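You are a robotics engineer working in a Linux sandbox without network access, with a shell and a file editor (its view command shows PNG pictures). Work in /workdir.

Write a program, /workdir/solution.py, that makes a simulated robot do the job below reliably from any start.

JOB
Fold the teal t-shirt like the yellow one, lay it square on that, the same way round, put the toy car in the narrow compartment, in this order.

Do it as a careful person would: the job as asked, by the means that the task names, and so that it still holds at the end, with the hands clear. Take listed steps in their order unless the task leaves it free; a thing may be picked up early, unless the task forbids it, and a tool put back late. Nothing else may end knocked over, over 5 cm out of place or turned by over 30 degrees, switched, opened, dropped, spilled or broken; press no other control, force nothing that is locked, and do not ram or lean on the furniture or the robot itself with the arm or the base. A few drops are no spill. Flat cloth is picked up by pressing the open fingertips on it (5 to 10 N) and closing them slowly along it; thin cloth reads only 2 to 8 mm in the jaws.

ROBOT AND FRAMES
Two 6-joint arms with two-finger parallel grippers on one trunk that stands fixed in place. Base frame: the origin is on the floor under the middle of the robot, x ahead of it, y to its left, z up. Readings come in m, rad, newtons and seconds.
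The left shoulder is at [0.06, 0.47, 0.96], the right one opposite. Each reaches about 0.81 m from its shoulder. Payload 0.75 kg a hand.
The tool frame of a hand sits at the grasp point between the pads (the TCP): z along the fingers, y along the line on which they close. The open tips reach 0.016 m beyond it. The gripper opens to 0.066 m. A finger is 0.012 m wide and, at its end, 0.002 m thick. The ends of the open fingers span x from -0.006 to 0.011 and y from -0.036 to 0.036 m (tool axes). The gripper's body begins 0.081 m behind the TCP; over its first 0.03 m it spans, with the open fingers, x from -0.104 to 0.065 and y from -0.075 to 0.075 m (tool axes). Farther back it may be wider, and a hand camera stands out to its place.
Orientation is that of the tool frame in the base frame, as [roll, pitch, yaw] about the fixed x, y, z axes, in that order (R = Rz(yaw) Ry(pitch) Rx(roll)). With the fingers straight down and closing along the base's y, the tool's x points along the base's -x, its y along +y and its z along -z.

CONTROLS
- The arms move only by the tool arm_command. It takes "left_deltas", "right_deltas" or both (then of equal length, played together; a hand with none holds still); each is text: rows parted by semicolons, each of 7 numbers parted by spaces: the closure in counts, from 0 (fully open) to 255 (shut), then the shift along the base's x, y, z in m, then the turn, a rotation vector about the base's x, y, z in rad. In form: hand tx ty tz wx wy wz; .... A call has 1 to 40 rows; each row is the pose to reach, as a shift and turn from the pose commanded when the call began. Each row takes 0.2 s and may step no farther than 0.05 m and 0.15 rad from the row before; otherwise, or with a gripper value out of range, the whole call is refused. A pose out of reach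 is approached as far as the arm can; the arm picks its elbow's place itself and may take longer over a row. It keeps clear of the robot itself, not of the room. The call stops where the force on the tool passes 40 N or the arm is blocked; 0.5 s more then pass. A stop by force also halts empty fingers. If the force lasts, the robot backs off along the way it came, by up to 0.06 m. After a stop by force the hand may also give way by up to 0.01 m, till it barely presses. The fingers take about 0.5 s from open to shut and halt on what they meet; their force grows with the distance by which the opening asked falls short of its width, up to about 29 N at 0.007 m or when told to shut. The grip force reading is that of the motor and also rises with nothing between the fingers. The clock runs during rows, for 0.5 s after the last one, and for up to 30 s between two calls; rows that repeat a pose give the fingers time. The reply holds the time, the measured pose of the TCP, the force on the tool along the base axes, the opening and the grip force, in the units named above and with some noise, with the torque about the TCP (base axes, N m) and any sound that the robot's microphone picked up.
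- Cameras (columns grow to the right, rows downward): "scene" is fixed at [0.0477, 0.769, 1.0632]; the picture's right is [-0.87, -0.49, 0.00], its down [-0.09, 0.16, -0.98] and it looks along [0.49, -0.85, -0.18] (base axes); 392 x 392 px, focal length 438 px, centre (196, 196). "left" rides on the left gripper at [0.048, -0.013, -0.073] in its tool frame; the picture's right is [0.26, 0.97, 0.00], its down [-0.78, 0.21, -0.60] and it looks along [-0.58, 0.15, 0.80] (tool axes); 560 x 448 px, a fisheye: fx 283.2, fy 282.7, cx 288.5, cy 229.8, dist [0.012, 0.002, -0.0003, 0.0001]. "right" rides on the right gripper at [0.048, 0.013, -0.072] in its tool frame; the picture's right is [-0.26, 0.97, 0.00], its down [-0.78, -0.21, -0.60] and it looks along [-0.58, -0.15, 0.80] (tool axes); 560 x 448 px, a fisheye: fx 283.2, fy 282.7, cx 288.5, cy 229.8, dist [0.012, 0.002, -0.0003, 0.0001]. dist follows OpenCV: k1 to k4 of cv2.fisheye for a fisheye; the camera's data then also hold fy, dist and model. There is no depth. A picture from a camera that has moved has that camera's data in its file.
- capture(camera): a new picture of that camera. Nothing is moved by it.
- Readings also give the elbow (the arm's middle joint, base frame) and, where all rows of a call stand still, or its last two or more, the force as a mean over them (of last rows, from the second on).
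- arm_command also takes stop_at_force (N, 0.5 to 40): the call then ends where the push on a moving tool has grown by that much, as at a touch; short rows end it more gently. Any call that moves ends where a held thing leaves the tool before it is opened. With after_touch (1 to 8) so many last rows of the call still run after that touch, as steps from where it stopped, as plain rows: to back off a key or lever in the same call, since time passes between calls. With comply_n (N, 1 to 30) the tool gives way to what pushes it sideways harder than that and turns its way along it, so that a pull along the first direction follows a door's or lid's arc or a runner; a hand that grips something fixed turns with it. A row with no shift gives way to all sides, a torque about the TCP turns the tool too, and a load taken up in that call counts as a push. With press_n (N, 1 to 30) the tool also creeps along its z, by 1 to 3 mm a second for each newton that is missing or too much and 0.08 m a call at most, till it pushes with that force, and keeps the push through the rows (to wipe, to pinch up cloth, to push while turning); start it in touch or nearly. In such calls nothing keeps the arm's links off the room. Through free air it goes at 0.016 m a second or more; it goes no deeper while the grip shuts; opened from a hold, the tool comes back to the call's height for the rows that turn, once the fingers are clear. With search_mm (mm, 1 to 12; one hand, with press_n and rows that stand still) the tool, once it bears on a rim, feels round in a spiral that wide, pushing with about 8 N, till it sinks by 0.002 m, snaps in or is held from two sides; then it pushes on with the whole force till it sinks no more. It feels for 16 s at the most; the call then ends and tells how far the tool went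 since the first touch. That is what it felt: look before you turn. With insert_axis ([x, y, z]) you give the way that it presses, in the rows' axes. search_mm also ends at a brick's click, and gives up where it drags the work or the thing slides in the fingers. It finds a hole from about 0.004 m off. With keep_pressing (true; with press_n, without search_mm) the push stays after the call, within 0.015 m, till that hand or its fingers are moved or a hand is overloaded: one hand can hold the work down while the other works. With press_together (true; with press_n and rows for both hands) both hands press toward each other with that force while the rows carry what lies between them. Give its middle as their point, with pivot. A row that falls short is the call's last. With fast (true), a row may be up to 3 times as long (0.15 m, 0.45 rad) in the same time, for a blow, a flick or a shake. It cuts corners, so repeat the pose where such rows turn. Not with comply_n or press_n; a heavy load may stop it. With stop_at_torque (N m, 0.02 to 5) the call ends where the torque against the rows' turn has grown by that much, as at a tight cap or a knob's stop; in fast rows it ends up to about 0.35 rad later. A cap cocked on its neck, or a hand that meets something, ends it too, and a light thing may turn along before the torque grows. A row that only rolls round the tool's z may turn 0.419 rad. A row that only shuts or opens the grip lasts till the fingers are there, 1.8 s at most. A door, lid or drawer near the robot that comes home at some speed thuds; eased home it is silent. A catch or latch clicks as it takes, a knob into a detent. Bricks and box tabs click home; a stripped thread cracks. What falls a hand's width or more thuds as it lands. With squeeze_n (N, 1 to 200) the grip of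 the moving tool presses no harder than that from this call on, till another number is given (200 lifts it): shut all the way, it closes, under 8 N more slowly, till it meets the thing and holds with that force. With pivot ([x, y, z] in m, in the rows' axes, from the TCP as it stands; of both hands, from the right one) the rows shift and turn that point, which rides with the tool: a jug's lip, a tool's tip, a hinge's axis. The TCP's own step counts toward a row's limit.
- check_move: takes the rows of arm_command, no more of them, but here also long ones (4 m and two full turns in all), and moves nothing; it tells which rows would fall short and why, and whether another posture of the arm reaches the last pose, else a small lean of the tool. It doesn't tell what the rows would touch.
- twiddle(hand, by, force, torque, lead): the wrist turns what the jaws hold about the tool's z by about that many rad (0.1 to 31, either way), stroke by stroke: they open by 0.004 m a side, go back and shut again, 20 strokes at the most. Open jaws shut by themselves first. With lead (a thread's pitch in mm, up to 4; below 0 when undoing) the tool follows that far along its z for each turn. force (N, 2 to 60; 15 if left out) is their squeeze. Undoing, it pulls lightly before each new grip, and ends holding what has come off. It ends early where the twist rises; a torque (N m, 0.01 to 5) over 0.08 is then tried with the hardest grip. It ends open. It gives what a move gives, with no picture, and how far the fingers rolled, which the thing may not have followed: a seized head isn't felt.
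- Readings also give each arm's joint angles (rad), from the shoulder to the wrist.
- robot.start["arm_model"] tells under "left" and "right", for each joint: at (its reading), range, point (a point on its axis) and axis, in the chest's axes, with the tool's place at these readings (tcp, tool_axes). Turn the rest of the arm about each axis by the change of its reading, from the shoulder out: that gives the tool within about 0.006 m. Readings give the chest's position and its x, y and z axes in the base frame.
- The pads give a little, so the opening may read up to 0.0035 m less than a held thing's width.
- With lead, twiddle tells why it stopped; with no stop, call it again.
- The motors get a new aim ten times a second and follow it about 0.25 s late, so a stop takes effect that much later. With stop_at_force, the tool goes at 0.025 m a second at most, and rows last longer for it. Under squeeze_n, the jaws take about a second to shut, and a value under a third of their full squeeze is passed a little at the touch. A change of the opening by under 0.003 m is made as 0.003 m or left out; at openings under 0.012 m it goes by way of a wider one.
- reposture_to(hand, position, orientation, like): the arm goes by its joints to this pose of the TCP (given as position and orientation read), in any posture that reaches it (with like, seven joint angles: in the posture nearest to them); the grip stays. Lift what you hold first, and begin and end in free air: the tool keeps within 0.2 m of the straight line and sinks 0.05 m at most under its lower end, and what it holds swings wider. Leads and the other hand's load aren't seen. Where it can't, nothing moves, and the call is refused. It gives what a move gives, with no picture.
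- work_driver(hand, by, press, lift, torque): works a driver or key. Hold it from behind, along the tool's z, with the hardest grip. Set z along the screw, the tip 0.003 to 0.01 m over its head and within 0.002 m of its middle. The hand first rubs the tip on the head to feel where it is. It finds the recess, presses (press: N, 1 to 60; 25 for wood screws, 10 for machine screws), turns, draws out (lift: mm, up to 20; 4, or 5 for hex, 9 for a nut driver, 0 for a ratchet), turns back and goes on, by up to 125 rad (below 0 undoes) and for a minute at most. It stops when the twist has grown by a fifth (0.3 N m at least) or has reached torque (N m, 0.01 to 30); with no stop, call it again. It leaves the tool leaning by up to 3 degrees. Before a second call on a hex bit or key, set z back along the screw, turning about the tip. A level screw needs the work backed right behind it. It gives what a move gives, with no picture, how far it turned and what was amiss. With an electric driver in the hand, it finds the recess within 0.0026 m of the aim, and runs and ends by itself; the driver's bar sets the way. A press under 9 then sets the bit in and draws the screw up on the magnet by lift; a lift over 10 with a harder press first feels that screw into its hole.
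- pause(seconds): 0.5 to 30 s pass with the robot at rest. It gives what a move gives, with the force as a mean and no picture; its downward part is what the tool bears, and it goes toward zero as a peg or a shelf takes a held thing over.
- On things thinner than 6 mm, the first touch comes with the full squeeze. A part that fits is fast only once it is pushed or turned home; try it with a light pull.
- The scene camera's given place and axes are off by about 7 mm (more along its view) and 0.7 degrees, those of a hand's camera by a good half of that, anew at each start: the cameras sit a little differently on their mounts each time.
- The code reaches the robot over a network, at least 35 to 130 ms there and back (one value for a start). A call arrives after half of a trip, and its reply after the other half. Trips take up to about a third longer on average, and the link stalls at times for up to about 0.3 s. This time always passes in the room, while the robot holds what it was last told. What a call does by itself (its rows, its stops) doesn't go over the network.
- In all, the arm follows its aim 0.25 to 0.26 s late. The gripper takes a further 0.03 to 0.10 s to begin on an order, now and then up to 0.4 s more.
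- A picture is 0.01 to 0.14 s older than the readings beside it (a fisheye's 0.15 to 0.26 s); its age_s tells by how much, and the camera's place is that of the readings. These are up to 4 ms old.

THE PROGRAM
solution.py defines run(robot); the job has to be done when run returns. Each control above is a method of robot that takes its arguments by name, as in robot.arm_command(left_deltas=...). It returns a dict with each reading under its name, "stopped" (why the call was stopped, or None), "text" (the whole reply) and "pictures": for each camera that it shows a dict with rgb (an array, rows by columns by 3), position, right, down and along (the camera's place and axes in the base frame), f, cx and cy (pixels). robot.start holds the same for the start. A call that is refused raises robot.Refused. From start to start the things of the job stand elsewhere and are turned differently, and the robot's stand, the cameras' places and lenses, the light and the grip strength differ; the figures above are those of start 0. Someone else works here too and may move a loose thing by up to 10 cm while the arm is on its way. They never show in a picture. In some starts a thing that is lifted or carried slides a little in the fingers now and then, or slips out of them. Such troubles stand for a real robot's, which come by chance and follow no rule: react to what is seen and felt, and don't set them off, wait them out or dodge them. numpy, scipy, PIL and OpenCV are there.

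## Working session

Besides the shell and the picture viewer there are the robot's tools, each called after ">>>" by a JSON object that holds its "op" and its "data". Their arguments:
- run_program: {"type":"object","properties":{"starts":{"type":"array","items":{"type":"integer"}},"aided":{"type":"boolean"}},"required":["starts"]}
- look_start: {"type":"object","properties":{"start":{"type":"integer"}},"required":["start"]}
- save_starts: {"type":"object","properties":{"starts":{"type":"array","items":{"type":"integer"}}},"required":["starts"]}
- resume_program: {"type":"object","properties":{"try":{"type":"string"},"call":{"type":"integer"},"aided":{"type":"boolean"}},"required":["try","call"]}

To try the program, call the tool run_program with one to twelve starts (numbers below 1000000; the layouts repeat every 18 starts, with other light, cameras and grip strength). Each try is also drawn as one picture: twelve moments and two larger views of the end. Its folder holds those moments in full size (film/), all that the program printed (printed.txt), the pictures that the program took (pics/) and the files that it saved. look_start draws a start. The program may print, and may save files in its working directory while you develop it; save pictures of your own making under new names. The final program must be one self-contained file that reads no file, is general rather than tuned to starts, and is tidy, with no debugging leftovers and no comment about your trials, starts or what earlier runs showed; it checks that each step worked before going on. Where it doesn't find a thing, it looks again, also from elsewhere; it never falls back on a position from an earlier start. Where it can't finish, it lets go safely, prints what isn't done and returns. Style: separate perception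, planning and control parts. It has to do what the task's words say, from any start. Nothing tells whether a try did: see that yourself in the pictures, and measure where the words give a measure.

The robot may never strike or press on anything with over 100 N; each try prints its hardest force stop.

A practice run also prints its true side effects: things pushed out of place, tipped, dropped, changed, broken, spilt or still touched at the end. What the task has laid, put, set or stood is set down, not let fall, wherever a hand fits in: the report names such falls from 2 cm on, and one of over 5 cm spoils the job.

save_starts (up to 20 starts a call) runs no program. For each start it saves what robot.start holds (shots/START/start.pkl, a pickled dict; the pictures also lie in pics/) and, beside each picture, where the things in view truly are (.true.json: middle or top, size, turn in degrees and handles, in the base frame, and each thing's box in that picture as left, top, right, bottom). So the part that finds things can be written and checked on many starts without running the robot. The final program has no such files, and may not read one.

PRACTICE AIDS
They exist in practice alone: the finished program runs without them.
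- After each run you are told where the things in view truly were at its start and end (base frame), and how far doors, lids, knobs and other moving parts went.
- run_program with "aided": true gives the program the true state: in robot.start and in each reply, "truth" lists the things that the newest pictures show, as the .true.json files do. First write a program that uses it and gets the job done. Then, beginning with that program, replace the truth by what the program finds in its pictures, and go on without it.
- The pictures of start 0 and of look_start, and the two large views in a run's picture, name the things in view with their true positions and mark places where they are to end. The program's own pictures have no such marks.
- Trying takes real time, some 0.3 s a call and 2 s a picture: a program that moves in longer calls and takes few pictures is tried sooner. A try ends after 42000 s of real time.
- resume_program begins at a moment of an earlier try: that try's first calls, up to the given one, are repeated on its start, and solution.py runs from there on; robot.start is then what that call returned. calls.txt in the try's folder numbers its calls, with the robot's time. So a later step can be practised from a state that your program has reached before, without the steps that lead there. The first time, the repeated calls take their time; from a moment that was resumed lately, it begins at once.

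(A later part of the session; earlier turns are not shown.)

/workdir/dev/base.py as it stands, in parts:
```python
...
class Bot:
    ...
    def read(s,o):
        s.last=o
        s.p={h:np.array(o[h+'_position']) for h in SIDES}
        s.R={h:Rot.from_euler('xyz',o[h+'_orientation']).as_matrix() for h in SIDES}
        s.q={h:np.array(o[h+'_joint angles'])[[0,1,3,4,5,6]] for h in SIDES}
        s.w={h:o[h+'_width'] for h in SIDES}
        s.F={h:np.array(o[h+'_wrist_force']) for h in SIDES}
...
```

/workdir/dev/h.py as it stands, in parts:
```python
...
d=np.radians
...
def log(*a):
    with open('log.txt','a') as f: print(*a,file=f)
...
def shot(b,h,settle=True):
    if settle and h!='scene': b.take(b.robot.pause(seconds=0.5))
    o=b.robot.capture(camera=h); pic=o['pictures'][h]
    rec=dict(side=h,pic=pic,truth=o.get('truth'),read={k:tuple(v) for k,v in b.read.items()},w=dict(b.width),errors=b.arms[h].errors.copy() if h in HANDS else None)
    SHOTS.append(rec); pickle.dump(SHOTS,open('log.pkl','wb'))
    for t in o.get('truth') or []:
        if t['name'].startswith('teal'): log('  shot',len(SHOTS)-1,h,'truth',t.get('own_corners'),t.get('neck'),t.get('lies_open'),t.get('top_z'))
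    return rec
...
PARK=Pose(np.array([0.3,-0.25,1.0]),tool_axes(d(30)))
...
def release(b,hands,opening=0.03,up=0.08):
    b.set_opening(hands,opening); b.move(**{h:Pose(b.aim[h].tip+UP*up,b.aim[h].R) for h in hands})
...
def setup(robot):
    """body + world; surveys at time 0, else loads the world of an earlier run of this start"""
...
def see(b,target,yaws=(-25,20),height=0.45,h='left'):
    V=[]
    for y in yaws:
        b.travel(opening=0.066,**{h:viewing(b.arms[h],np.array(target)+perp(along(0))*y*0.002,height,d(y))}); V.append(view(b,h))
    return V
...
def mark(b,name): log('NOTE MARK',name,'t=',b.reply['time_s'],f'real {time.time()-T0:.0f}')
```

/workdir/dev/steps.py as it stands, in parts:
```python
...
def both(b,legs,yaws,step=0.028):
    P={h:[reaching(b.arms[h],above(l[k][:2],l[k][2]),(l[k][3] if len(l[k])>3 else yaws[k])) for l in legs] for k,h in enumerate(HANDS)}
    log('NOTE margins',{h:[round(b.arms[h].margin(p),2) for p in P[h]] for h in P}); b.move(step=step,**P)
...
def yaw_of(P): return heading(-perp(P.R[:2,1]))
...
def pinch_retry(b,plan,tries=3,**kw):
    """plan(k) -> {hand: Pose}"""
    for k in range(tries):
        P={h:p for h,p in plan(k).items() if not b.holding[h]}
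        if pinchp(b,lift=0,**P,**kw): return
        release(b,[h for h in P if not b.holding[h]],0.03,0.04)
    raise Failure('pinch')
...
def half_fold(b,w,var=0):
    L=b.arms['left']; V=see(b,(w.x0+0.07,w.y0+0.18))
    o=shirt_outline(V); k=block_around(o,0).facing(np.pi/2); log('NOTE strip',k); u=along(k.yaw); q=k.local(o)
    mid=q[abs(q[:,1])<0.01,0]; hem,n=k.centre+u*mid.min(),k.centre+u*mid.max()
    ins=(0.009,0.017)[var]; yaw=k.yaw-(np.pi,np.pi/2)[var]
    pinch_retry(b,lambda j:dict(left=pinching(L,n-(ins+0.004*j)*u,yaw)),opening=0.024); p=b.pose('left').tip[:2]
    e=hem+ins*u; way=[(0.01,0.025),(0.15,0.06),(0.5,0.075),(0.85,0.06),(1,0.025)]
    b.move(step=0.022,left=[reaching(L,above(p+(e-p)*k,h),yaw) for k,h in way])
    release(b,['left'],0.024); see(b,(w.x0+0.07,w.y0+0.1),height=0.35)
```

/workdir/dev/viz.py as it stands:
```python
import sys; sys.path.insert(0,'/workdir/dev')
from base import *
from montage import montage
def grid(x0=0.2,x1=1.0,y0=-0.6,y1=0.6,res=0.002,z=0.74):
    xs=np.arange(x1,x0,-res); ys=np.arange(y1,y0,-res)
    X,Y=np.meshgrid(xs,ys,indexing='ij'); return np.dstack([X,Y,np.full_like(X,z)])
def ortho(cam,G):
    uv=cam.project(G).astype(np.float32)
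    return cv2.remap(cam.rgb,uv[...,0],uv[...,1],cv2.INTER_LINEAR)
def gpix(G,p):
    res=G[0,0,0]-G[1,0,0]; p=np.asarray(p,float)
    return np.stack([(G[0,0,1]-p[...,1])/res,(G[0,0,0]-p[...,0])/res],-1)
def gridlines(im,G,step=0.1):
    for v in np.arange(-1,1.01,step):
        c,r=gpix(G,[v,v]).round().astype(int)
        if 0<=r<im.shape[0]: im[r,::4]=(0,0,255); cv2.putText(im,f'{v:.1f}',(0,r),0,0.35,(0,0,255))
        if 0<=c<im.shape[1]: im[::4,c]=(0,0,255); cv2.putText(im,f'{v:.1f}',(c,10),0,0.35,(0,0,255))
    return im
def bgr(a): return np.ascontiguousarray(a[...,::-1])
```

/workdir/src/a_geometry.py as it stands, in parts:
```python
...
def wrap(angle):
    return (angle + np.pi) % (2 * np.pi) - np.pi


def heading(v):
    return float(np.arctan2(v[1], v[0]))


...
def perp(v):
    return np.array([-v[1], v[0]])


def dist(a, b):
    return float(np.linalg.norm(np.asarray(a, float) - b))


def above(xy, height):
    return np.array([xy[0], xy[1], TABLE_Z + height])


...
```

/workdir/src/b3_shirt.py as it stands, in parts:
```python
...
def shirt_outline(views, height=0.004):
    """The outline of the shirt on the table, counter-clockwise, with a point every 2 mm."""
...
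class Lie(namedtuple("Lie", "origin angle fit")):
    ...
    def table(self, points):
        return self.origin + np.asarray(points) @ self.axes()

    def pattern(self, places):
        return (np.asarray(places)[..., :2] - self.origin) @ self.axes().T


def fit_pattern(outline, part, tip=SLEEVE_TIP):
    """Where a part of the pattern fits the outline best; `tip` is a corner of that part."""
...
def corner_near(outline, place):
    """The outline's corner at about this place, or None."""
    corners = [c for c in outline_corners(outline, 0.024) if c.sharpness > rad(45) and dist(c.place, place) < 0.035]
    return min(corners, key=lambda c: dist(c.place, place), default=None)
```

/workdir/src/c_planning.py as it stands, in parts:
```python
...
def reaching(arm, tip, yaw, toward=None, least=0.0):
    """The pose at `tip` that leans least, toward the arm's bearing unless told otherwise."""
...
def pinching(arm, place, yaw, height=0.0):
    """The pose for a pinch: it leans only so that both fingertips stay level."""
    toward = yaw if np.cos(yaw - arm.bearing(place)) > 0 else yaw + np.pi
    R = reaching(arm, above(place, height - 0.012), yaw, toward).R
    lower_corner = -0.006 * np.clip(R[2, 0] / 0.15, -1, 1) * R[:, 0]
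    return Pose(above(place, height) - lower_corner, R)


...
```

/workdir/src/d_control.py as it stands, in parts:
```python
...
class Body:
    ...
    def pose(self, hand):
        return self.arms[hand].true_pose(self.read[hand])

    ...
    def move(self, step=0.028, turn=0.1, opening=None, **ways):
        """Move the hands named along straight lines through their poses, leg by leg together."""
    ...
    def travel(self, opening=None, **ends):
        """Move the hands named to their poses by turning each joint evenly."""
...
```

View /workdir/dev/t.png

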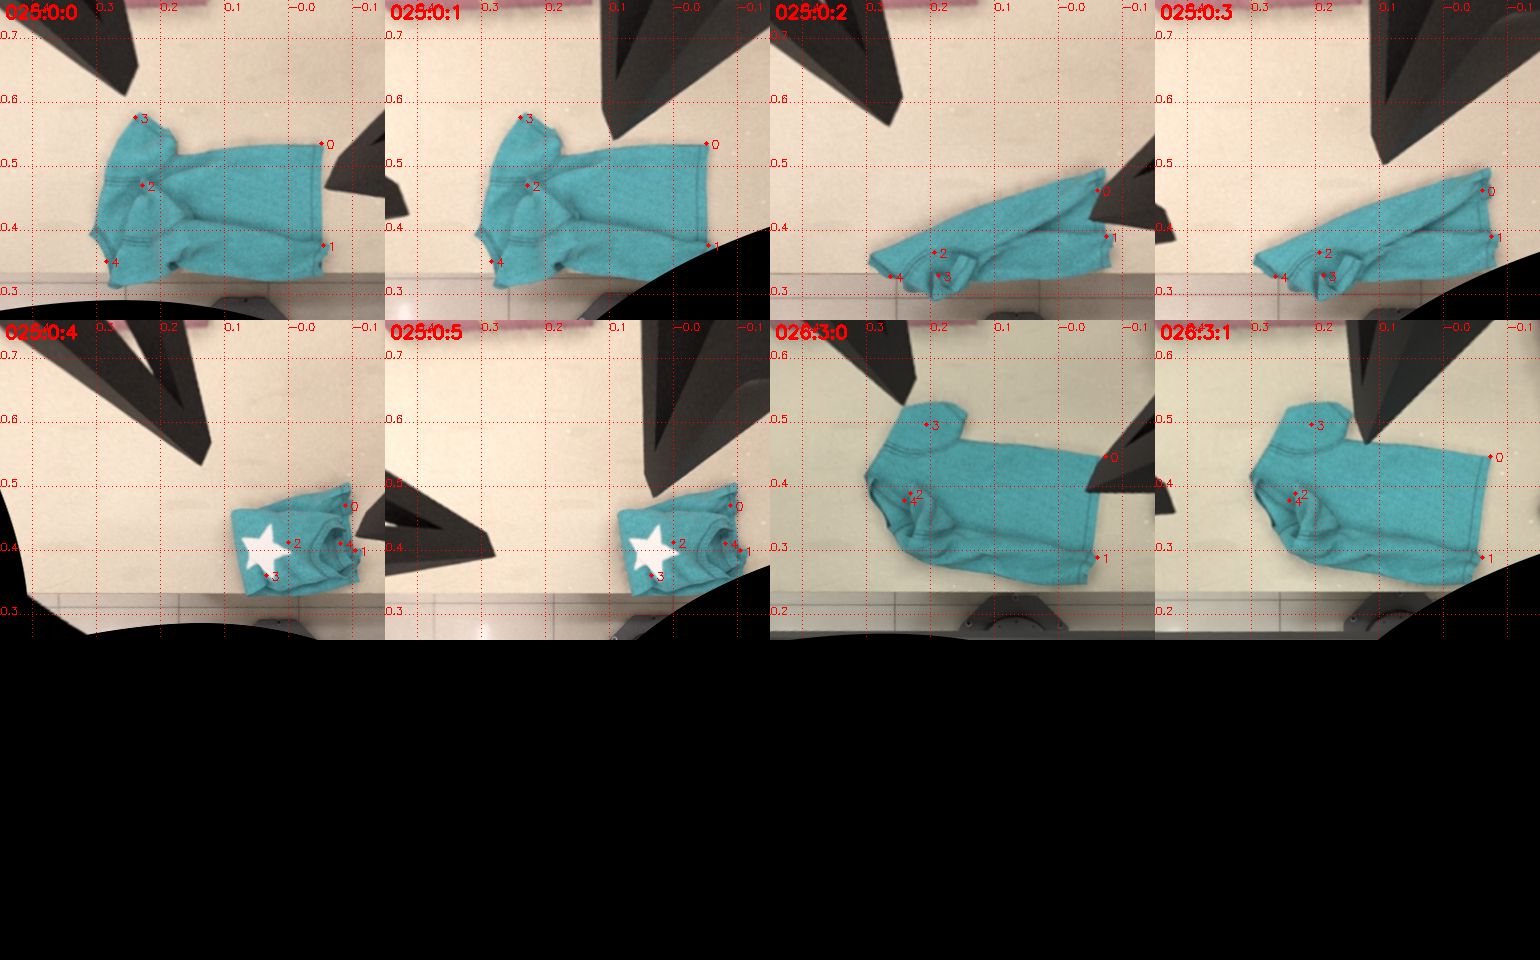

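```bash
cd /workdir && cat src/b3_shirt.py && cat dev/layouts.py && cat dev/tv.py && python3 dev/mv.py 024 2,3,4,5,6,7 4 0.8 0,3 && cat runs/024_start0/calls.txt | cut -c1-100 | head -50
```

```text
# =====================================================================================
# Perception: the teal shirt
# =====================================================================================

def shirt_outline(views, height=0.004):
    """The outline of the shirt on the table, counter-clockwise, with a point every 2 mm."""
    plan = Plan(TABLE_Z + height, (0.1, -0.35), (0.95, 0.7), 0.002)
    share, _ = plan.blend(views, lambda view: coloured(view, "teal"))
    outlines = plan.patches(cv2.morphologyEx((share > 0.7).astype(np.uint8), cv2.MORPH_CLOSE, disc(2)), 0.008)
    if not outlines:
        return None
    outline = outlines[0] if cv2.contourArea(np.float32(outlines[0]), True) > 0 else outlines[0][::-1]
    outline = ndimage.gaussian_filter1d(outline, 1.0, axis=0, mode="wrap")
    run = np.r_[0, np.cumsum(np.linalg.norm(np.roll(outline, -1, 0) - outline, axis=1))]
    return np.c_[tuple(np.interp(np.arange(0, run[-1], 0.002), run[:-1], line, period=run[-1]) for line in outline.T)]


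Corner = namedtuple("Corner", "place inward sharpness")


def outline_corners(outline, side=0.03):
    """The outline's jutting corners; `sharpness` is the angle by which the outline turns there."""
    steps = int(side / 0.002)
    before, after = outline - np.roll(outline, steps, 0), np.roll(outline, -steps, 0) - outline
    turn = wrap(np.arctan2(after[:, 1], after[:, 0]) - np.arctan2(before[:, 1], before[:, 0]))
    peaks = (turn == ndimage.maximum_filter1d(turn, 2 * steps, mode="wrap")) & (turn > rad(30))
    return [Corner(outline[i], unit(unit(after[i]) - unit(before[i])), turn[i]) for i in np.nonzero(peaks)[0]]


def hanging_ends(views, holder):
    """The ends of the hanging shirt, the lowest first: for each, its middle 2 cm above its tip."""
    offsets = np.arange(-0.14, 0.141, 0.004)
    heights = np.arange(holder[2] - 0.5, holder[2] - 0.15, 0.004)
    space = np.stack(np.meshgrid(holder[0] + offsets, holder[1] + offsets, heights, indexing="ij"), -1)
    possible, witnesses = np.ones(space.shape[:3], bool), np.zeros(space.shape[:3])
    for view in views:
        pixels = view.project(space.reshape(-1, len(heights), 3))
        teal = cv2.dilate(coloured(view, "teal").astype(np.uint8), disc(1))
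        teal, seen = (sample(image, pixels).reshape(possible.shape) > 0.5 for image in (teal, ~view.hidden))
        possible &= teal | ~seen
        witnesses += teal
    labels, count = ndimage.label(possible & (witnesses >= 2))
    if not count:
        return []
    cloth = labels == 1 + np.argmax(np.bincount(labels.ravel())[1:])
    underside = np.where(cloth.any(2), cloth.argmax(2), len(heights))
    ends = []
    for level in range(underside.min(), underside.min() + 12):
        lobes = ndimage.label(underside <= level + 5, np.ones((3, 3)))[0]
        for lobe in np.unique(lobes[underside == level]):
            if underside[lobes == lobe].min() == level:
                ends.append(np.append(space[lobes == lobe, 0, :2].mean(0), heights[0] + 0.004 * level + 0.02))
    return ends


# The shirt's pattern: across from its middle line, and up from its hem.
HEM_CORNER, SLEEVE_TIP, NECK, STAR = (np.array(p) for p in ((0.135, 0.0), (0.231, 0.272), (0.0, 0.362), (0.0, 0.245)))
ARMPIT = np.array((0.146, 0.217))
SHOULDER_LINE = [SLEEVE_TIP, (0.128, 0.332), (0.056, 0.368), (0.05, 0.376), (0.025, 0.364), NECK]
SLEEVE = [ARMPIT, (0.182, 0.202)] + SHOULDER_LINE
MIRROR = np.array([-1.0, 1.0])


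def stitched(corners):
    """Points every 6 mm along a line through the corners."""
    corners = np.array(corners, float)
    return np.concatenate([np.linspace(a, b, int(dist(a, b) / 0.006) + 1, endpoint=False)
                           for a, b in zip(corners, corners[1:])])


OPEN_SIDE = stitched([(0.0, 0.0), HEM_CORNER] + SLEEVE)
OPEN_TOP = stitched([(0.142, 0.14)] + SLEEVE + [MIRROR * p for p in SHOULDER_LINE[-2:0:-1]])


class Lie(namedtuple("Lie", "origin angle fit")):
    """How the pattern lies on the table, and the share of it that the outline bears out."""

    def axes(self):
        return np.array([along(self.angle), perp(along(self.angle))])

    def table(self, points):
        return self.origin + np.asarray(points) @ self.axes()

    def pattern(self, places):
        return (np.asarray(places)[..., :2] - self.origin) @ self.axes().T


def fit_pattern(outline, part, tip=SLEEVE_TIP):
    """Where a part of the pattern fits the outline best; `tip` is a corner of that part."""
    tree = cKDTree(outline)

    def gaps(x):
        return tree.query(Lie(x[:2], x[2], 0).table(part))[0]

    tries = [np.append(corner.place - Lie(0.0, angle, 0).table(tip), angle)
             for corner in outline_corners(outline) for angle in rad(np.arange(0, 360, 6))]
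    tries.sort(key=lambda x: np.minimum(gaps(x), 0.025).sum())
    fits = [minimize(lambda x: np.log1p((gaps(x) / 0.005) ** 2).sum(), x, method="Nelder-Mead",
                     options={"initial_simplex": x + np.r_[np.zeros((1, 3)), np.diag([0.01, 0.01, 0.06])],
                              "xatol": 3e-4, "fatol": 0.1}) for x in tries[:4]]
    if not fits:
        return Lie(np.zeros(2), 0.0, 0.0)
    x = min(fits, key=lambda fit: fit.fun).x
    return Lie(x[:2], wrap(x[2]), float(np.mean(gaps(x) < 0.012)))


def corner_near(outline, place):
    """The outline's corner at about this place, or None."""
    corners = [c for c in outline_corners(outline, 0.024) if c.sharpness > rad(45) and dist(c.place, place) < 0.035]
    return min(corners, key=lambda c: dist(c.place, place), default=None)
# start: (table dx, dy, box x,y,yaw, yellow x,y, car x,y,yaw)
LAY={0:(0,0,.721,-.301,-82,.754,-.296,.475,-.253,115),1:(0,0,.728,-.281,-63,.757,-.265,.458,-.415,60),2:(-.05,.05,.627,-.289,-92,.659,-.289,.421,-.144,-91),
3:(-.1,0,.611,-.28,-75,.643,-.271,.376,-.192,142),4:(0,0,.706,-.244,-77,.738,-.236,.389,-.154,9),5:(-.1,.1,.529,-.096,-106,.56,-.104,.296,-.196,-85),
6:(-.1,-.1,.558,-.356,-107,.59,-.364,.308,-.358,-95),7:(-.05,-.05,.656,-.389,-96,.689,-.392,.398,-.285,3),8:(0,0,.669,-.237,-106,.7,-.245,.412,-.225,-106),
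9:(-.05,-.05,.614,-.278,-66,.643,-.263,.353,-.347,-115),10:(0,.1,.635,-.203,-82,.668,-.198,.399,-.311,84),11:(.05,-.05,.722,-.316,-116,.752,-.33,.444,-.375,-73),
12:(-.1,0,.63,-.196,-87,.663,-.193,.289,-.329,-179),13:(0,0,.708,-.233,-117,.738,-.247,.447,-.27,84),14:(-.1,0,.625,-.302,-99,.657,-.306,.348,-.358,-56),
15:(-.1,0,.613,-.245,-106,.645,-.253,.338,-.162,-149),16:(-.1,.1,.434,-.104,-90,.467,-.103,.401,-.311,64),17:(-.05,-.15,.609,-.352,-83,.641,-.347,.38,-.346,-87)}
if __name__=='__main__':
    from h import *
    ims=[]; k=300
    px=lambda p:(int((0.65-p[1])*k),int((1.0-p[0])*k))
    def rect(im,c,yaw,sx,sy,col):
        u=along(d(yaw)); P=[np.array(c)+u*a*sx/2+perp(u)*b*sy/2 for a,b in ((1,1),(1,-1),(-1,-1),(-1,1))]; cv2.polylines(im,[np.array([px(p) for p in P])],True,col,2)
    for s,(dx,dy,bx,by,byaw,yx,yy,cx,cy,cyaw) in LAY.items():
        im=np.full((260,370,3),255,np.uint8)
        cv2.rectangle(im,px((0.335+dx,0.47+dy)),px((0.98+dx,-0.8)),(200,220,230),-1)
        rect(im,(0.865+dx,0.29+dy),2,.226,.322,(200,100,255)); rect(im,(bx,by),byaw,.216,.312,(200,100,255)); rect(im,(yx,yy),byaw,.18,.2,(0,200,200)); rect(im,(cx,cy),cyaw,.074,.041,(0,0,255))
        for p in ((.563,-.495),(.485,-.52)): cv2.circle(im,px((p[0]+dx,p[1]+dy)),6,(90,90,90),-1)
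        for y in (0.47,-0.47):
            for r in (0.595,0.70): cv2.circle(im,px((0.06,y)),int(r*k),(255,0,0) if y>0 else (0,150,0),1)
        cv2.line(im,px((0.2,0)),px((1,0)),(0,0,0),1)
        ims.append(im)
    montage(ims,5,'/workdir/dev/t.png',1,list(LAY))
"""top views: python3 dev/tv.py RUN ids [x0,x1,y0,y1,res,z] [cols]"""
from h import *
from viz import grid,gpix,gridlines,bgr
def runpath(a):
    if a=='-': return sorted(glob.glob('/workdir/runs/*'))[-1]
    return sorted(glob.glob(f'/workdir/runs/{a}*'))[-1]
def topview(r,G):
    c=cam_of(r); uv=c.project(G).astype(np.float32); im=gridlines(bgr(cv2.remap(c.rgb,uv[...,0]-0.5,uv[...,1]-0.5,cv2.INTER_LINEAR)),G)
    t=teal(r)
    if t and 'own_corners' in t:
        for k,p in enumerate(t['own_corners']+[t['neck']]):
            u=gpix(G,p).astype(int); cv2.circle(im,tuple(u),2,(0,0,255),-1); cv2.putText(im,str(k),tuple(u+5),0,0.4,(0,0,255),1)
    return im
if __name__=='__main__':
    G=grid(*(eval(sys.argv[3]) if len(sys.argv)>3 and sys.argv[3]!='-' else (0.26,0.78,-0.15,0.5,0.0012,0.748))); ims=[]; lab=[]
    for run in sys.argv[1].split(','):
        L=pickle.load(open(runpath(run)+'/log.pkl','rb'))
        for i in (range(len(L)) if sys.argv[2]=='all' else sys.argv[2].split(',')):
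            raw=str(i).startswith('r'); i=int(str(i).lstrip('r')); r=L[i]
            im=bgr(r['pic']['rgb']) if raw or r['side']=='scene' else topview(r,G)
            if im.shape[0]>G.shape[0]: k=G.shape[0]/im.shape[0]; im=cv2.resize(im,None,fx=k,fy=k,interpolation=cv2.INTER_AREA)
            ims.append(im); lab.append(f'{run}:{i}')
    montage(ims,min(len(ims),int(sys.argv[4]) if len(sys.argv)>4 else 3),'/workdir/dev/t.png',1,lab)
1 1.0 s reposture_to
2 2.3 s reposture_to
3 3.8 s arm_command
4 4.8 s pause
5 4.8 s capture
6 6.8 s arm_command
7 7.9 s pause
8 7.9 s capture
9 13.0 s arm_command
10 15.3 s arm_command
11 16.5 s arm_command
12 17.6 s arm_command
13 19.6 s arm_command
14 23.7 s arm_command
15 25.3 s pause
16 25.3 s capture
17 28.7 s arm_command
18 29.8 s pause
19 29.8 s capture
20 32.0 s arm_command
21 33.7 s arm_command
22 33.8 s capture
23 41.4 s arm_command
24 43.0 s arm_command
25 44.1 s arm_command
26 47.1 s arm_command
27 48.1 s pause
28 48.1 s capture
29 51.1 s arm_command
30 52.3 s arm_command
31 53.6 s arm_command
32 55.6 s arm_command
33 61.8 s arm_command
34 61.8 s capture
35 67.0 s arm_command
36 70.2 s arm_command
37 71.2 s arm_command
38 72.5 s arm_command
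39 74.7 s arm_command
40 77.4 s arm_command
41 78.5 s pause
42 78.5 s capture
43 80.5 s arm_command
44 81.6 s pause
45 81.6 s capture
46 84.7 s arm_command
47 85.8 s arm_command
48 87.2 s arm_command
49 89.1 s arm_command
50 92.1 s arm_command
```

View /workdir/dev/t.png

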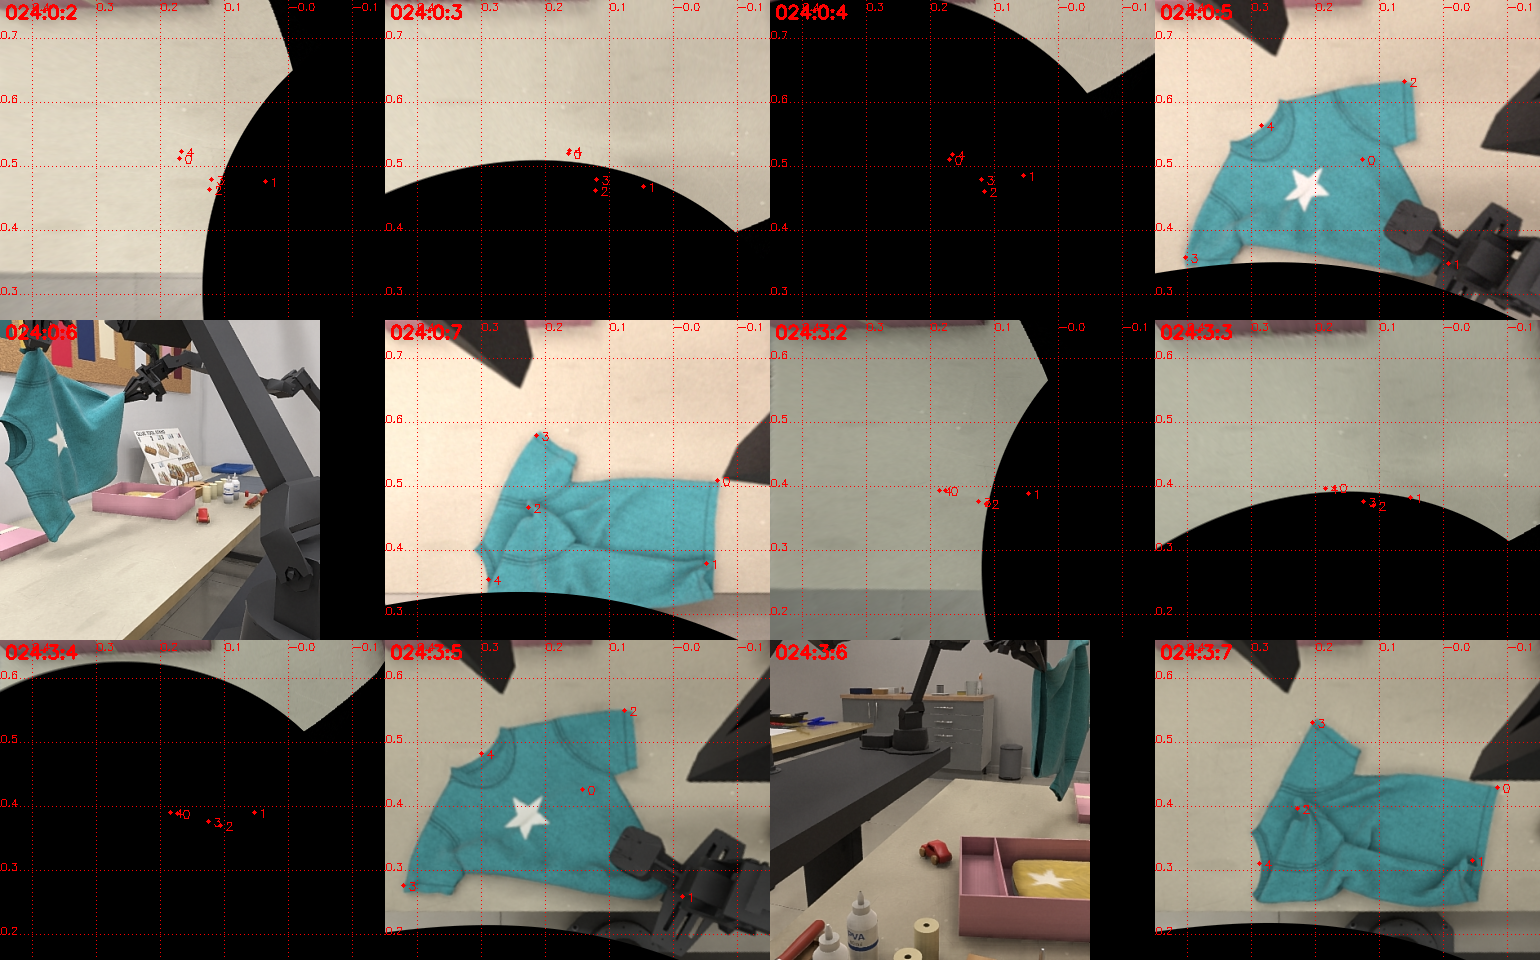

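```bash
cd /workdir && cat src/a_geometry.py | sed -n 1,110p && sed -n 1,75p src/b2_things.py
```

```text
"""Fold the teal t-shirt, lay it on the yellow one and put the toy car in the narrow compartment."""
import itertools
from collections import namedtuple

import cv2
import numpy as np
from scipy import ndimage
from scipy.optimize import least_squares, minimize
from scipy.spatial import cKDTree
from scipy.spatial.transform import Rotation

# =====================================================================================
# Geometry
# =====================================================================================

HANDS = ("left", "right")
TABLE_Z = 0.74
TIP = 0.016                     # the fingertips lie this far beyond the TCP
FULL_OPENING = 0.066
UP = np.array([0.0, 0.0, 1.0])
FINGERS_DOWN = np.diag([-1.0, 1.0, -1.0])
rad = np.radians

Pose = namedtuple("Pose", "tip R")      # the point between the fingertips and the tool's axes


class Failure(Exception):
    """A step that could not be done."""


def unit(v):
    v = np.asarray(v, float)
    return v / max(np.linalg.norm(v), 1e-12)


def rot(w):
    return cv2.Rodrigues(np.asarray(w, float).reshape(3, 1))[0]


def rotvec(R):
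    return Rotation.from_matrix(R).as_rotvec()


def nearest_rotation(M):
    u, _, v = np.linalg.svd(M)
    return u @ v


def wrap(angle):
    return (angle + np.pi) % (2 * np.pi) - np.pi


def heading(v):
    return float(np.arctan2(v[1], v[0]))


def along(angle):
    return np.array([np.cos(angle), np.sin(angle)])


def perp(v):
    return np.array([-v[1], v[0]])


def dist(a, b):
    return float(np.linalg.norm(np.asarray(a, float) - b))


def above(xy, height):
    return np.array([xy[0], xy[1], TABLE_Z + height])


def tool_axes(yaw, lean=0.0, toward=None):
    """Fingers down with the camera facing `yaw`, the tips then swung by `lean` to `toward`."""
    toward = yaw if toward is None else toward
    return rot(lean * np.array([np.sin(toward), -np.cos(toward), 0.0])) @ rot(UP * yaw) @ FINGERS_DOWN


def between(a, b, t):
    return Pose(a.tip + t * (b.tip - a.tip), rot(t * rotvec(b.R @ a.R.T)) @ a.R)


class Arm:
    """Kinematics of one arm, and the errors between its readings and its true pose."""

    LINK_MASSES = (0.8, 0.8, 0.9)

    def __init__(self, model, chest):
        real = [0, 1, 3, 4, 5, 6]
        self.q0 = np.array(model["at"])[real]
        self.limits = np.array(model["range"])[real]
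        self.points = np.array(model["point"])[real] + chest
        self.axes = np.array([unit(a) for a in np.array(model["axis"])[real]])
        self.p0 = np.array(model["tcp"]) + chest
        self.R0 = nearest_rotation(np.array(model["tool_axes"]).T)
        self.shoulder = self.points[1]
        upper = self.points[2] - self.points[1]
        self.lengths = (np.linalg.norm(upper), dist(self.points[4], self.points[2]),
                        dist(self.p0, self.points[4]))
        self.sign = np.sign(self.axes[0, 2])
        self.bend = np.arctan2(upper[:2] @ along(self.sign * self.q0[0]), upper[2]) - self.q0[1]
        self.limits[2, 0] = self.bend + 0.1
        self.errors = np.zeros(18)      # joint offsets, joint sags, camera turn, camera shift

    def frames(self, q):
        """Points on the joints' axes, these axes, and the TCP's place and axes."""
        R, t, points, axes = np.eye(3), np.zeros(3), [], []
        for point, axis, angle in zip(self.points, self.axes, q - self.q0):
            points.append(R @ point + t)
            axes.append(R @ axis)
# =====================================================================================
# Perception: the things on the table
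# =====================================================================================

class Block(namedtuple("Block", "centre yaw size top")):
    """An upright block; its first size is measured along `yaw`."""

    def local(self, points):
        return (np.asarray(points)[..., :2] - self.centre) @ np.c_[along(self.yaw), perp(along(self.yaw))]

    def distance(self, points):
        """How far points lie outside of its outline, seen from above."""
        beyond = np.abs(self.local(points)) - np.asarray(self.size) / 2
        return np.linalg.norm(np.maximum(beyond, 0), axis=-1) + np.minimum(beyond.max(-1), 0)

    def corners(self):
        signs = np.array([(1, 1), (1, -1), (-1, -1), (-1, 1)]) * self.size / 2
        return self.centre + signs @ np.array([along(self.yaw), perp(along(self.yaw))])

    def facing(self, direction):
        """The same block, with the one of its four yaws that is nearest to the direction."""
        quarters = int(np.round(wrap(direction - self.yaw) / (np.pi / 2)))
        size = np.asarray(self.size)[::-1] if quarters % 2 else self.size
        return self._replace(yaw=wrap(self.yaw + quarters * np.pi / 2), size=size)


COLOURS = {     # bounds on log(red / green) and log(blue / green), the table being grey
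    "teal": (-3.0, -0.3, -0.08, 0.28),
    "pink": (0.15, 0.62, 0.055, 0.4),
    "red": (0.62, 3.0, -0.06, 0.3),
    "yellow": (-0.1, 0.22, -3.0, -0.33),
}


def coloured(view, name):
    red, blue = np.log(view.colour[..., 0] / view.colour[..., 1]), np.log(view.colour[..., 2] / view.colour[..., 1])
    low_red, high_red, low_blue, high_blue = COLOURS[name]
    return (low_red < red) & (red < high_red) & (low_blue < blue) & (blue < high_blue)


class Plan:
    """A map of a level plane, seen from above."""

    def __init__(self, z, low=(0.1, -0.75), high=(1.1, 0.7), cell=0.004):
        self.low, self.cell = np.array(low, float), cell
        x, y = np.meshgrid(np.arange(low[0], high[0], cell), np.arange(low[1], high[1], cell))
        self.points = np.dstack([x, y, np.full_like(x, z)])

    def places(self, pixels):
        return self.low + np.asarray(pixels) * self.cell

    def pixels(self, places):
        return (np.asarray(places)[..., :2] - self.low) / self.cell

    def blend(self, views, image_of):
        """The mean of the views' images on this plane, steep and near views counting most."""
        total, weights = 0.0, 0.0
        for view in views:
            pixels = view.project(self.points)
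            steepness = (view.p[2] - self.points[..., 2]) / np.linalg.norm(self.points - view.p, axis=2)
            weight = (sample(~view.hidden, pixels) > 0.99) * np.maximum(steepness, 0) ** 4
            total, weights = total + weight * sample(image_of(view), pixels), weights + weight
        return total / np.maximum(weights, 1e-6), weights > 0.01

    def patches(self, mask, least_area):
        """The outlines of the mask's patches, the largest first."""
        outlines = cv2.findContours(mask.astype(np.uint8), cv2.RETR_EXTERNAL, cv2.CHAIN_APPROX_NONE)[0]
        return [self.places(outline[:, 0]) for outline in sorted(outlines, key=cv2.contourArea, reverse=True)
                if cv2.contourArea(outline) * self.cell ** 2 > least_area]


def block_around(points, top):
    centre, size, angle = cv2.minAreaRect(np.float32(points))
    return Block(np.array(centre), rad(angle), np.array(size), top)
```

```bash
cd /workdir && cat > dev/steps2.py <<'EOF'
from steps import *
def scene(b): shot(b,'scene')
def shoulder_hold(b,w,var=0):
    L=b.arms['left']; V=see(b,(w.x0+0.15,w.y0+0.2),(-25,)); o=shirt_outline(V); lie=fit_pattern(o,OPEN_TOP); log('NOTE lie',lie)
    q=lie.pattern(o); s=0.095; top=q[abs(q[:,0]-s)<0.004,1].max(); log('NOTE shoulder edge',top)
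    yaw=lie.angle if var==0 else lie.angle+rad(70)
    pinch_retry(b,lambda k:dict(left=pinching(L,lie.table((s,top-(0.018,0.012)[var]-0.005*k)),yaw)),opening=0.024)
    w.turn=-lie.angle
def curtain_lay(b,w):
    xf=max(w.x0+0.03,0.29); l,r=b.pose('left').tip,b.pose('right').tip; span=dist(l[:2],r[:2]); y0=w.y0+0.012; y1=y0+span-0.008; log('NOTE span',span)
    yl=yaw_of(b.aim['left']); yaws=(yl+w.turn,d(65)); xa=xf+0.32; sh=0.015
    leg=lambda x,h,dx=0.0,k=1:((x,y1+sh*k,h),(x-dx,y0+sh*k,h+0.03))
    both(b,[((l[0]-0.01,l[1],0.05,yl),(r[0]+0.005,r[1]+0.003,0.04)),((xf+0.2,y1-0.02,0.26,(yl+yaws[0])/2),(xf+0.08,y0+sh,0.24)),leg(xa-0.06,0.385,0.06),leg(xa+0.06,0.375,0.08)],yaws,0.035)
    scene(b)
    both(b,[leg(xa-0.03,0.30,0.04),leg(xa-0.12,0.21,0.015,0.7),leg(xf+0.08,0.09,0,0.3),((xf+0.03,y1,0.04),(xf+0.015,y0,0.055)),((xf,y1,0.018),(xf-0.03,y0,0.025))],yaws)
    scene(b)
    R=b.arms['right']; b.move(step=0.02,right=[reaching(R,above((xf+x,y0),h),yaws[1]) for x,h in ((-0.015,0.045),(0.012,0.045),(0.03,0.03),(0.04,0.016))])
    release(b,list(HANDS),0.025)
def side_line(o,side):
    """the straight near (-1) or far (+1) edge of the shirt: point, direction (toward the collar)"""
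    ys=np.linspace(o[:,1].min()+0.03,o[:,1].max()-0.06,20); P=np.array([(side*(side*o[abs(o[:,1]-y)<0.003,0]).max(),y) for y in ys])
    vx,vy,x,y=cv2.fitLine(np.float32(P),cv2.DIST_L1,0,0.001,0.001).ravel(); u=np.array([vx,vy],float)*np.sign(vy)
    log('NOTE edge',side,np.round((P-[x,y])@perp(u)*-1000).astype(int)); return np.array([x,y],float),u
def second_fold2(b,w,W=0.175,film=True):
    L,R=b.arms['left'],b.arms['right']; b.travel(right=PARK)
    V=see(b,(w.x0+0.15,w.y0+0.18)); o=shirt_outline(V); lie=fit_pattern(o,OPEN_SIDE); log('NOTE lie',lie)
    e,u=side_line(o,-1); n=-perp(u)
    cr,cl=corner_near(o,lie.table(HEM_CORNER)),corner_near(o,lie.table(SLEEVE_TIP)); log('NOTE corners',cr,cl)
    pr=lambda k:cr.place+(0.016+0.005*k)*cr.inward; pl=lambda k:cl.place+(0.012+0.005*k)*cl.inward
    yl=wrap(heading(cl.inward)+np.pi); yr=heading(cr.inward)-np.pi/2
    pinch_retry(b,lambda k:dict(left=pinching(L,pl(k),yl),right=pinching(R,pr(k),yr)),opening=0.024)
    P=[b.pose(h).tip[:2] for h in HANDS]; F=[(p-e)@n-W for p in P]; log('NOTE flaps',F)
    def leg(k,up,lo): return tuple(tuple(p-n*(f*(1-k)-0.008*(k<-0.9)))+(up*f+lo,) for p,f in zip(P,F))
    both(b,[leg(0.97,0,0.025),leg(0.55,0.48,0.02),leg(0.1,0.88,0.012),leg(-0.15,0.88,0.012)],(yl,yr),0.025)
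    if film: scene(b)
    both(b,[leg(-0.6,0.55,0.012),leg(-0.88,0.2,0.015),leg(-1,0,0.02)],(yl,yr),0.025)
    release(b,list(HANDS),0.025); b.travel(right=PARK)
EOF
cat > solution.py <<'EOF'
import sys; sys.path.insert(0,'/workdir/dev')
from steps2 import *
def run(robot):
    b,w=setup(robot); mark(b,'setup')
    shoulder_hold(b,w); curtain_lay(b,w); mark(b,'fold1')
    second_fold2(b,w); mark(b,'fold2')
    half_fold(b,w,0); mark(b,'fold3')
EOF
cat > dev/g.sh <<'EOF'
#!/bin/bash
for r in /workdir/runs/$1*; do echo == $(basename $r); grep -E "PINCH|stopped|SHORT|NOTE" $r/log.txt | sed 's/np.float64//g; s/array//g; s/\([0-9]\.[0-9][0-9][0-9][0-9]\)[0-9]*/\1/g' | cut -c1-${2:-200}; done
EOF
chmod +x dev/g.sh; cd dev && python3 -c "import steps2"
```

```text
(no output)
```

>>> {"op": "resume_program", "data": {"try": "024_start0", "call": 25, "aided": true}}

```text
start 0: the program crashed; ended at 79 s after 21 calls; force stops 0; side effects: none; picture: runs/027_start0/film.png
truly, at the start (base frame, m): teal t-shirt middle [0.573, 0.34, 0.762], its own corners (two of the hem, then the upper outer ends) [[0.488, 0.322, 0.742], [0.578, 0.256, 0.741], [0.635, 0.278, 0.741], [0.464, 0.392, 0.741]], the middle of its top edge [0.634, 0.346, 0.742], 26% lying open; toy car middle [0.475, -0.253, 0.759], turned 115.0 degrees
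truly, at the end (base frame, m): teal t-shirt middle [0.443, 0.134, 0.748], its own corners (two of the hem, then the upper outer ends) [[0.533, -0.067, 0.742], [0.411, -0.046, 0.751], [0.479, 0.221, 0.75], [0.558, 0.213, 0.741]], the middle of its top edge [0.427, 0.298, 0.744], 64% lying open; toy car middle [0.475, -0.253, 0.759], turned 115.0 degrees; narrow compartment top [0.601, -0.318, 0.77], turned -82.0 degrees; small glue bottle middle [0.485, -0.52, 0.793], turned -90.0 degrees; round paste brush middle [0.396, -0.554, 0.757], turned 0.0 degrees; spare roller sleeve middle [0.563, -0.495, 0.77], turned 90.0 degrees; pink gift box middle [0.721, -0.301, 0.774], turned -82.0 degrees
Traceback (most recent call last):
  File "solution.py", line 6, in run
    second_fold2(b,w); mark(b,'fold2')
    ~~~~~~~~~~~~^^^^^
  File "/workdir/dev/steps2.py", line 30, in second_fold2
    yl=wrap(heading(cl.inward)+np.pi); yr=heading(cr.inward)-np.pi/2
                    ^^^^^^^^^
AttributeError: 'NoneType' object has no attribute 'inward'
```

```bash
cd /workdir; dev/g.sh 027; python3 dev/mv.py 027 0,1,2,3,4 3 1
```

```text
== 027_start0
NOTE world Table(near=(0.3345), far=(1.0124), left=(0.4715)) -0.05
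NOTE MARK setup t= 44.1 real 258
NOTE lie Lie(origin=([0.2776, 0.0575]), angle=(-0.8888), fit=0.9626)
NOTE shoulder edge 0.3517
PINCH left [0.6003 0.1895 0.741 ] at [0.5984 0.1904 0.7403] 0.0038 3.1
NOTE span 0.3165
NOTE margins {'left': [0.19, 0.18, 0.18, 0.23], 'right': [0.32, 0.2, 0.29, 0.25]}
NOTE margins {'left': [0.28, 0.52, 0.79, 0.68, 0.57], 'right': [0.16, 0.24, 0.25, 0.41, 0.44]}
NOTE MARK fold1 t= 70.0 real 488
NOTE lie Lie(origin=([ 0.4105, -0.0616]), angle=(0.0577), fit=0.8828)
NOTE edge -1 [ 4  0 -1 -2 -1  0  0  1  6  4  1  0 -1 -1 -2 -1  0  0  3  4]
NOTE corners Corner(place=([ 0.5379, -0.0673]), inward=([-0.6265,  0.7794]), sharpness=(1.6061)) None
```

View /workdir/dev/t.png

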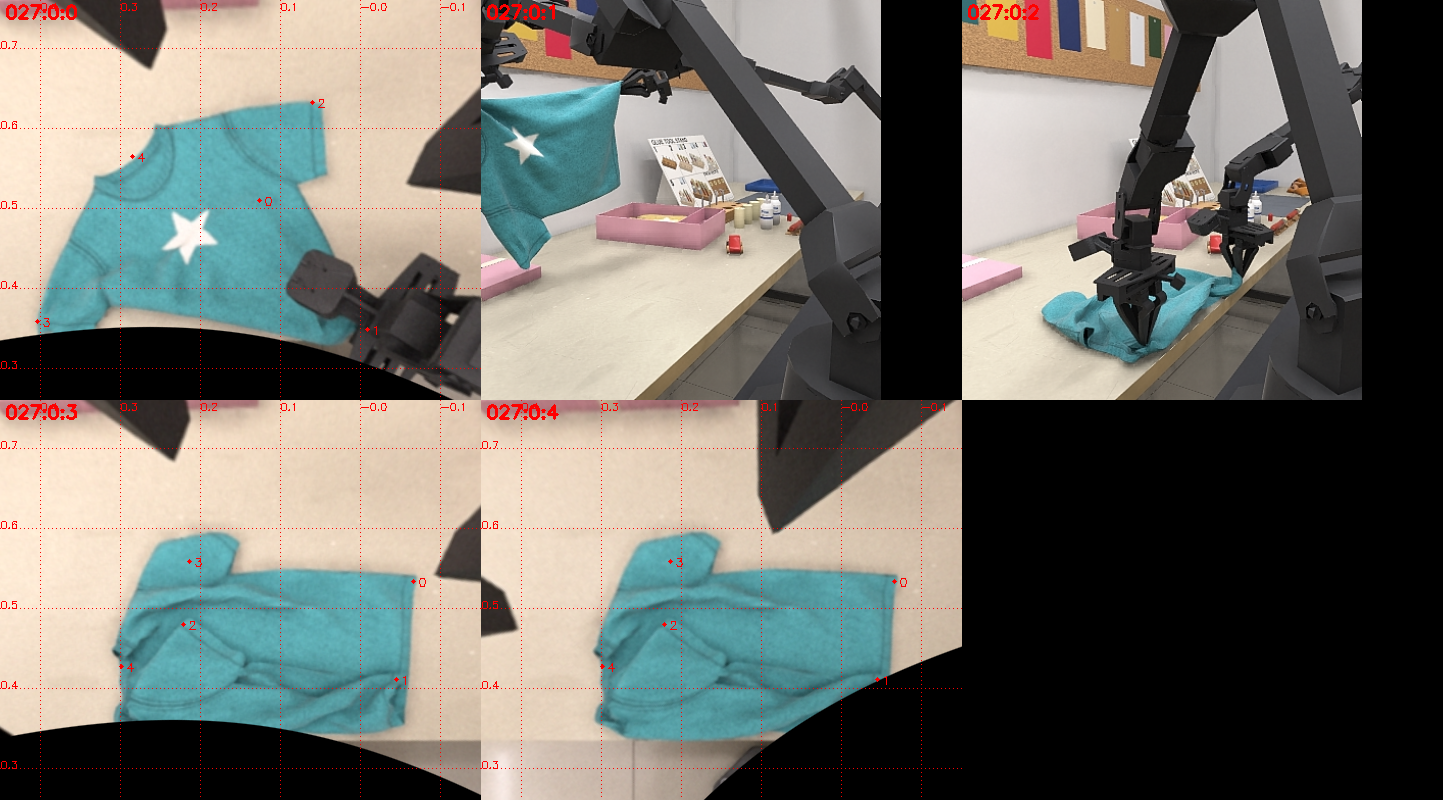

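```bash
cd /workdir && python3 - <<'EOF'
import re
s=open('dev/steps2.py').read()
a=s.index('def curtain_lay'); b=s.index('def side_line')
s=s[:a]+'''def curtain_lay(b,w):
    xf=max(w.x0+0.03,0.29); l,r=b.pose('left').tip,b.pose('right').tip; span=dist(l[:2],r[:2]); y0=w.y0+0.012; y1=y0+span; log('NOTE span',span)
    yl=yaw_of(b.aim['left']); yaws=(yl+w.turn,d(65)); sh=0.015; xo=min(xf+0.44,0.79)
    def leg(x,h,dx=0.0,k=1): return ((x,y0+sh*k+np.sqrt(span**2-dx**2-0.03**2)-0.002,h),(x-dx,y0+sh*k,h+0.03))
    both(b,[((l[0]-0.01,l[1],0.05,yl),(r[0]+0.005,r[1]+0.003,0.04)),((xf+0.2,y1-0.02,0.26,(yl+yaws[0])/2),(xf+0.08,y0+sh,0.24)),leg(xo-0.16,0.38,0.08)],yaws,0.035)
    both(b,[leg(xo,0.36,0.12),leg(xf+0.29,0.29,0.04),leg(xf+0.18,0.19,0.015,0.7),leg(xf+0.065,0.08,0,0.3),((xf+0.025,y1,0.04),(xf+0.01,y0,0.055)),((xf,y1,0.018),(xf-0.03,y0,0.025))],yaws,0.032)
    R=b.arms['right']; b.move(step=0.02,right=[reaching(R,above((xf+x,y0),h),yaws[1]) for x,h in ((-0.015,0.045),(0.012,0.045),(0.03,0.03),(0.04,0.016))])
    release(b,list(HANDS),0.025)
'''+s[b:]
s=s.replace("cr,cl=corner_near(o,lie.table(HEM_CORNER)),corner_near(o,lie.table(SLEEVE_TIP)); log","cr=corner_near(o,lie.table(HEM_CORNER)); far=o[o@n>(o@n).max()-0.004].mean(0); cl=corner_near(o,lie.table(SLEEVE_TIP)) or Corner(far,-n,0); log")
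open('dev/steps2.py','w').write(s)
s=open('dev/steps.py').read()
s=s.replace("V=see(b,(w.x0+0.07,w.y0+0.18))","V=see(b,(w.x0+0.09,w.y0+0.18))")
open('dev/steps.py','w').write(s)
EOF
cd dev && python3 -c "import steps2"
```

```text
(no output)
```

>>> {"op": "resume_program", "data": {"try": "024_start0", "call": 25, "aided": true}}

```text
start 0: the program ran to its end; ended at 132 s after 54 calls; force stops 0; side effects: none; picture: runs/028_start0/film.png
truly, at the start (base frame, m): teal t-shirt middle [0.573, 0.34, 0.762], its own corners (two of the hem, then the upper outer ends) [[0.488, 0.322, 0.742], [0.578, 0.256, 0.741], [0.635, 0.278, 0.741], [0.464, 0.392, 0.741]], the middle of its top edge [0.634, 0.346, 0.742], 26% lying open; toy car middle [0.475, -0.253, 0.759], turned 115.0 degrees
truly, at the end (base frame, m): teal t-shirt middle [0.443, -0.002, 0.758], its own corners (two of the hem, then the upper outer ends) [[0.508, -0.112, 0.767], [0.422, -0.092, 0.753], [0.504, 0.003, 0.768], [0.479, 0.016, 0.765]], the middle of its top edge [0.441, -0.053, 0.758], 27% lying open; toy car middle [0.475, -0.253, 0.759], turned 115.0 degrees; narrow compartment top [0.601, -0.318, 0.77], turned -82.0 degrees; small glue bottle middle [0.485, -0.52, 0.793], turned -90.0 degrees; round paste brush middle [0.396, -0.554, 0.757], turned 0.0 degrees; spare roller sleeve middle [0.563, -0.495, 0.77], turned 90.0 degrees; pink gift box middle [0.721, -0.301, 0.774], turned -82.0 degrees; small glue bottle middle [0.485, -0.592, 0.793], turned -70.0 degrees
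```

```bash
cd /workdir; dev/g.sh 028; python3 dev/mv.py 028 1,3,4,6 4 0.8
```

```text
== 028_start0
NOTE world Table(near=(0.3345), far=(1.0124), left=(0.4715)) -0.05
NOTE MARK setup t= 44.1 real 11
NOTE lie Lie(origin=([0.2771, 0.0581]), angle=(-0.8895), fit=0.9719)
NOTE shoulder edge 0.3512
PINCH left [0.5995 0.1896 0.741 ] at [0.5995 0.1897 0.74  ] 0.003 5.5
NOTE span 0.3169
NOTE margins {'left': [0.18, 0.25, 0.28], 'right': [0.32, 0.2, 0.25]}
NOTE margins {'left': [0.18, 0.24, 0.62, 0.82, 0.66, 0.56], 'right': [0.18, 0.25, 0.21, 0.31, 0.42, 0.44]}
NOTE MARK fold1 t= 70.6 real 230
NOTE lie Lie(origin=([ 0.4129, -0.0599]), angle=(0.0273), fit=0.8828)
NOTE edge -1 [ 9  4  2  0  0 -1  3  2 -3 -1 -3 -1 -1 -1  0  0  0  2  3  3]
NOTE corners Corner(place=([ 0.5432, -0.0615]), inward=([-0.6931,  0.7208]), sharpness=(1.3658)) Corner(place=([0.603 , 0.1753]), inward=([-0.9999, -0.011 ]), sharpness=0)
PINCH left [0.5969 0.1752 0.7412] at [0.5963 0.1748 0.7415] 0.0044 8.5
PINCH right [ 0.5362 -0.046   0.7419] at [ 0.5365 -0.0462  0.7464] 0.0 22.7
PINCH right [ 0.5328 -0.0424  0.7419] at [ 0.5346 -0.0436  0.7461] 0.0034 3.3
NOTE flaps [(0.0849), (0.0209)]
NOTE margins {'left': [0.17, 0.22, 0.41, 0.48], 'right': [0.17, 0.18, 0.18, 0.16]}
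NOTE margins {'left': [0.55, 0.55, 0.53], 'right': [0.19, 0.16, 0.18]}
NOTE MARK fold2 t= 103.5 real 441
NOTE strip Block(centre=([0.4222, 0.1154]), yaw=(1.6995), size=([0.3897, 0.1728]), top=0)
PINCH left [0.3993 0.2925 0.74  ] at [0.3991 0.2911 0.7408] 0.003 3.6
NOTE MARK fold3 t= 131.5 real 551
```

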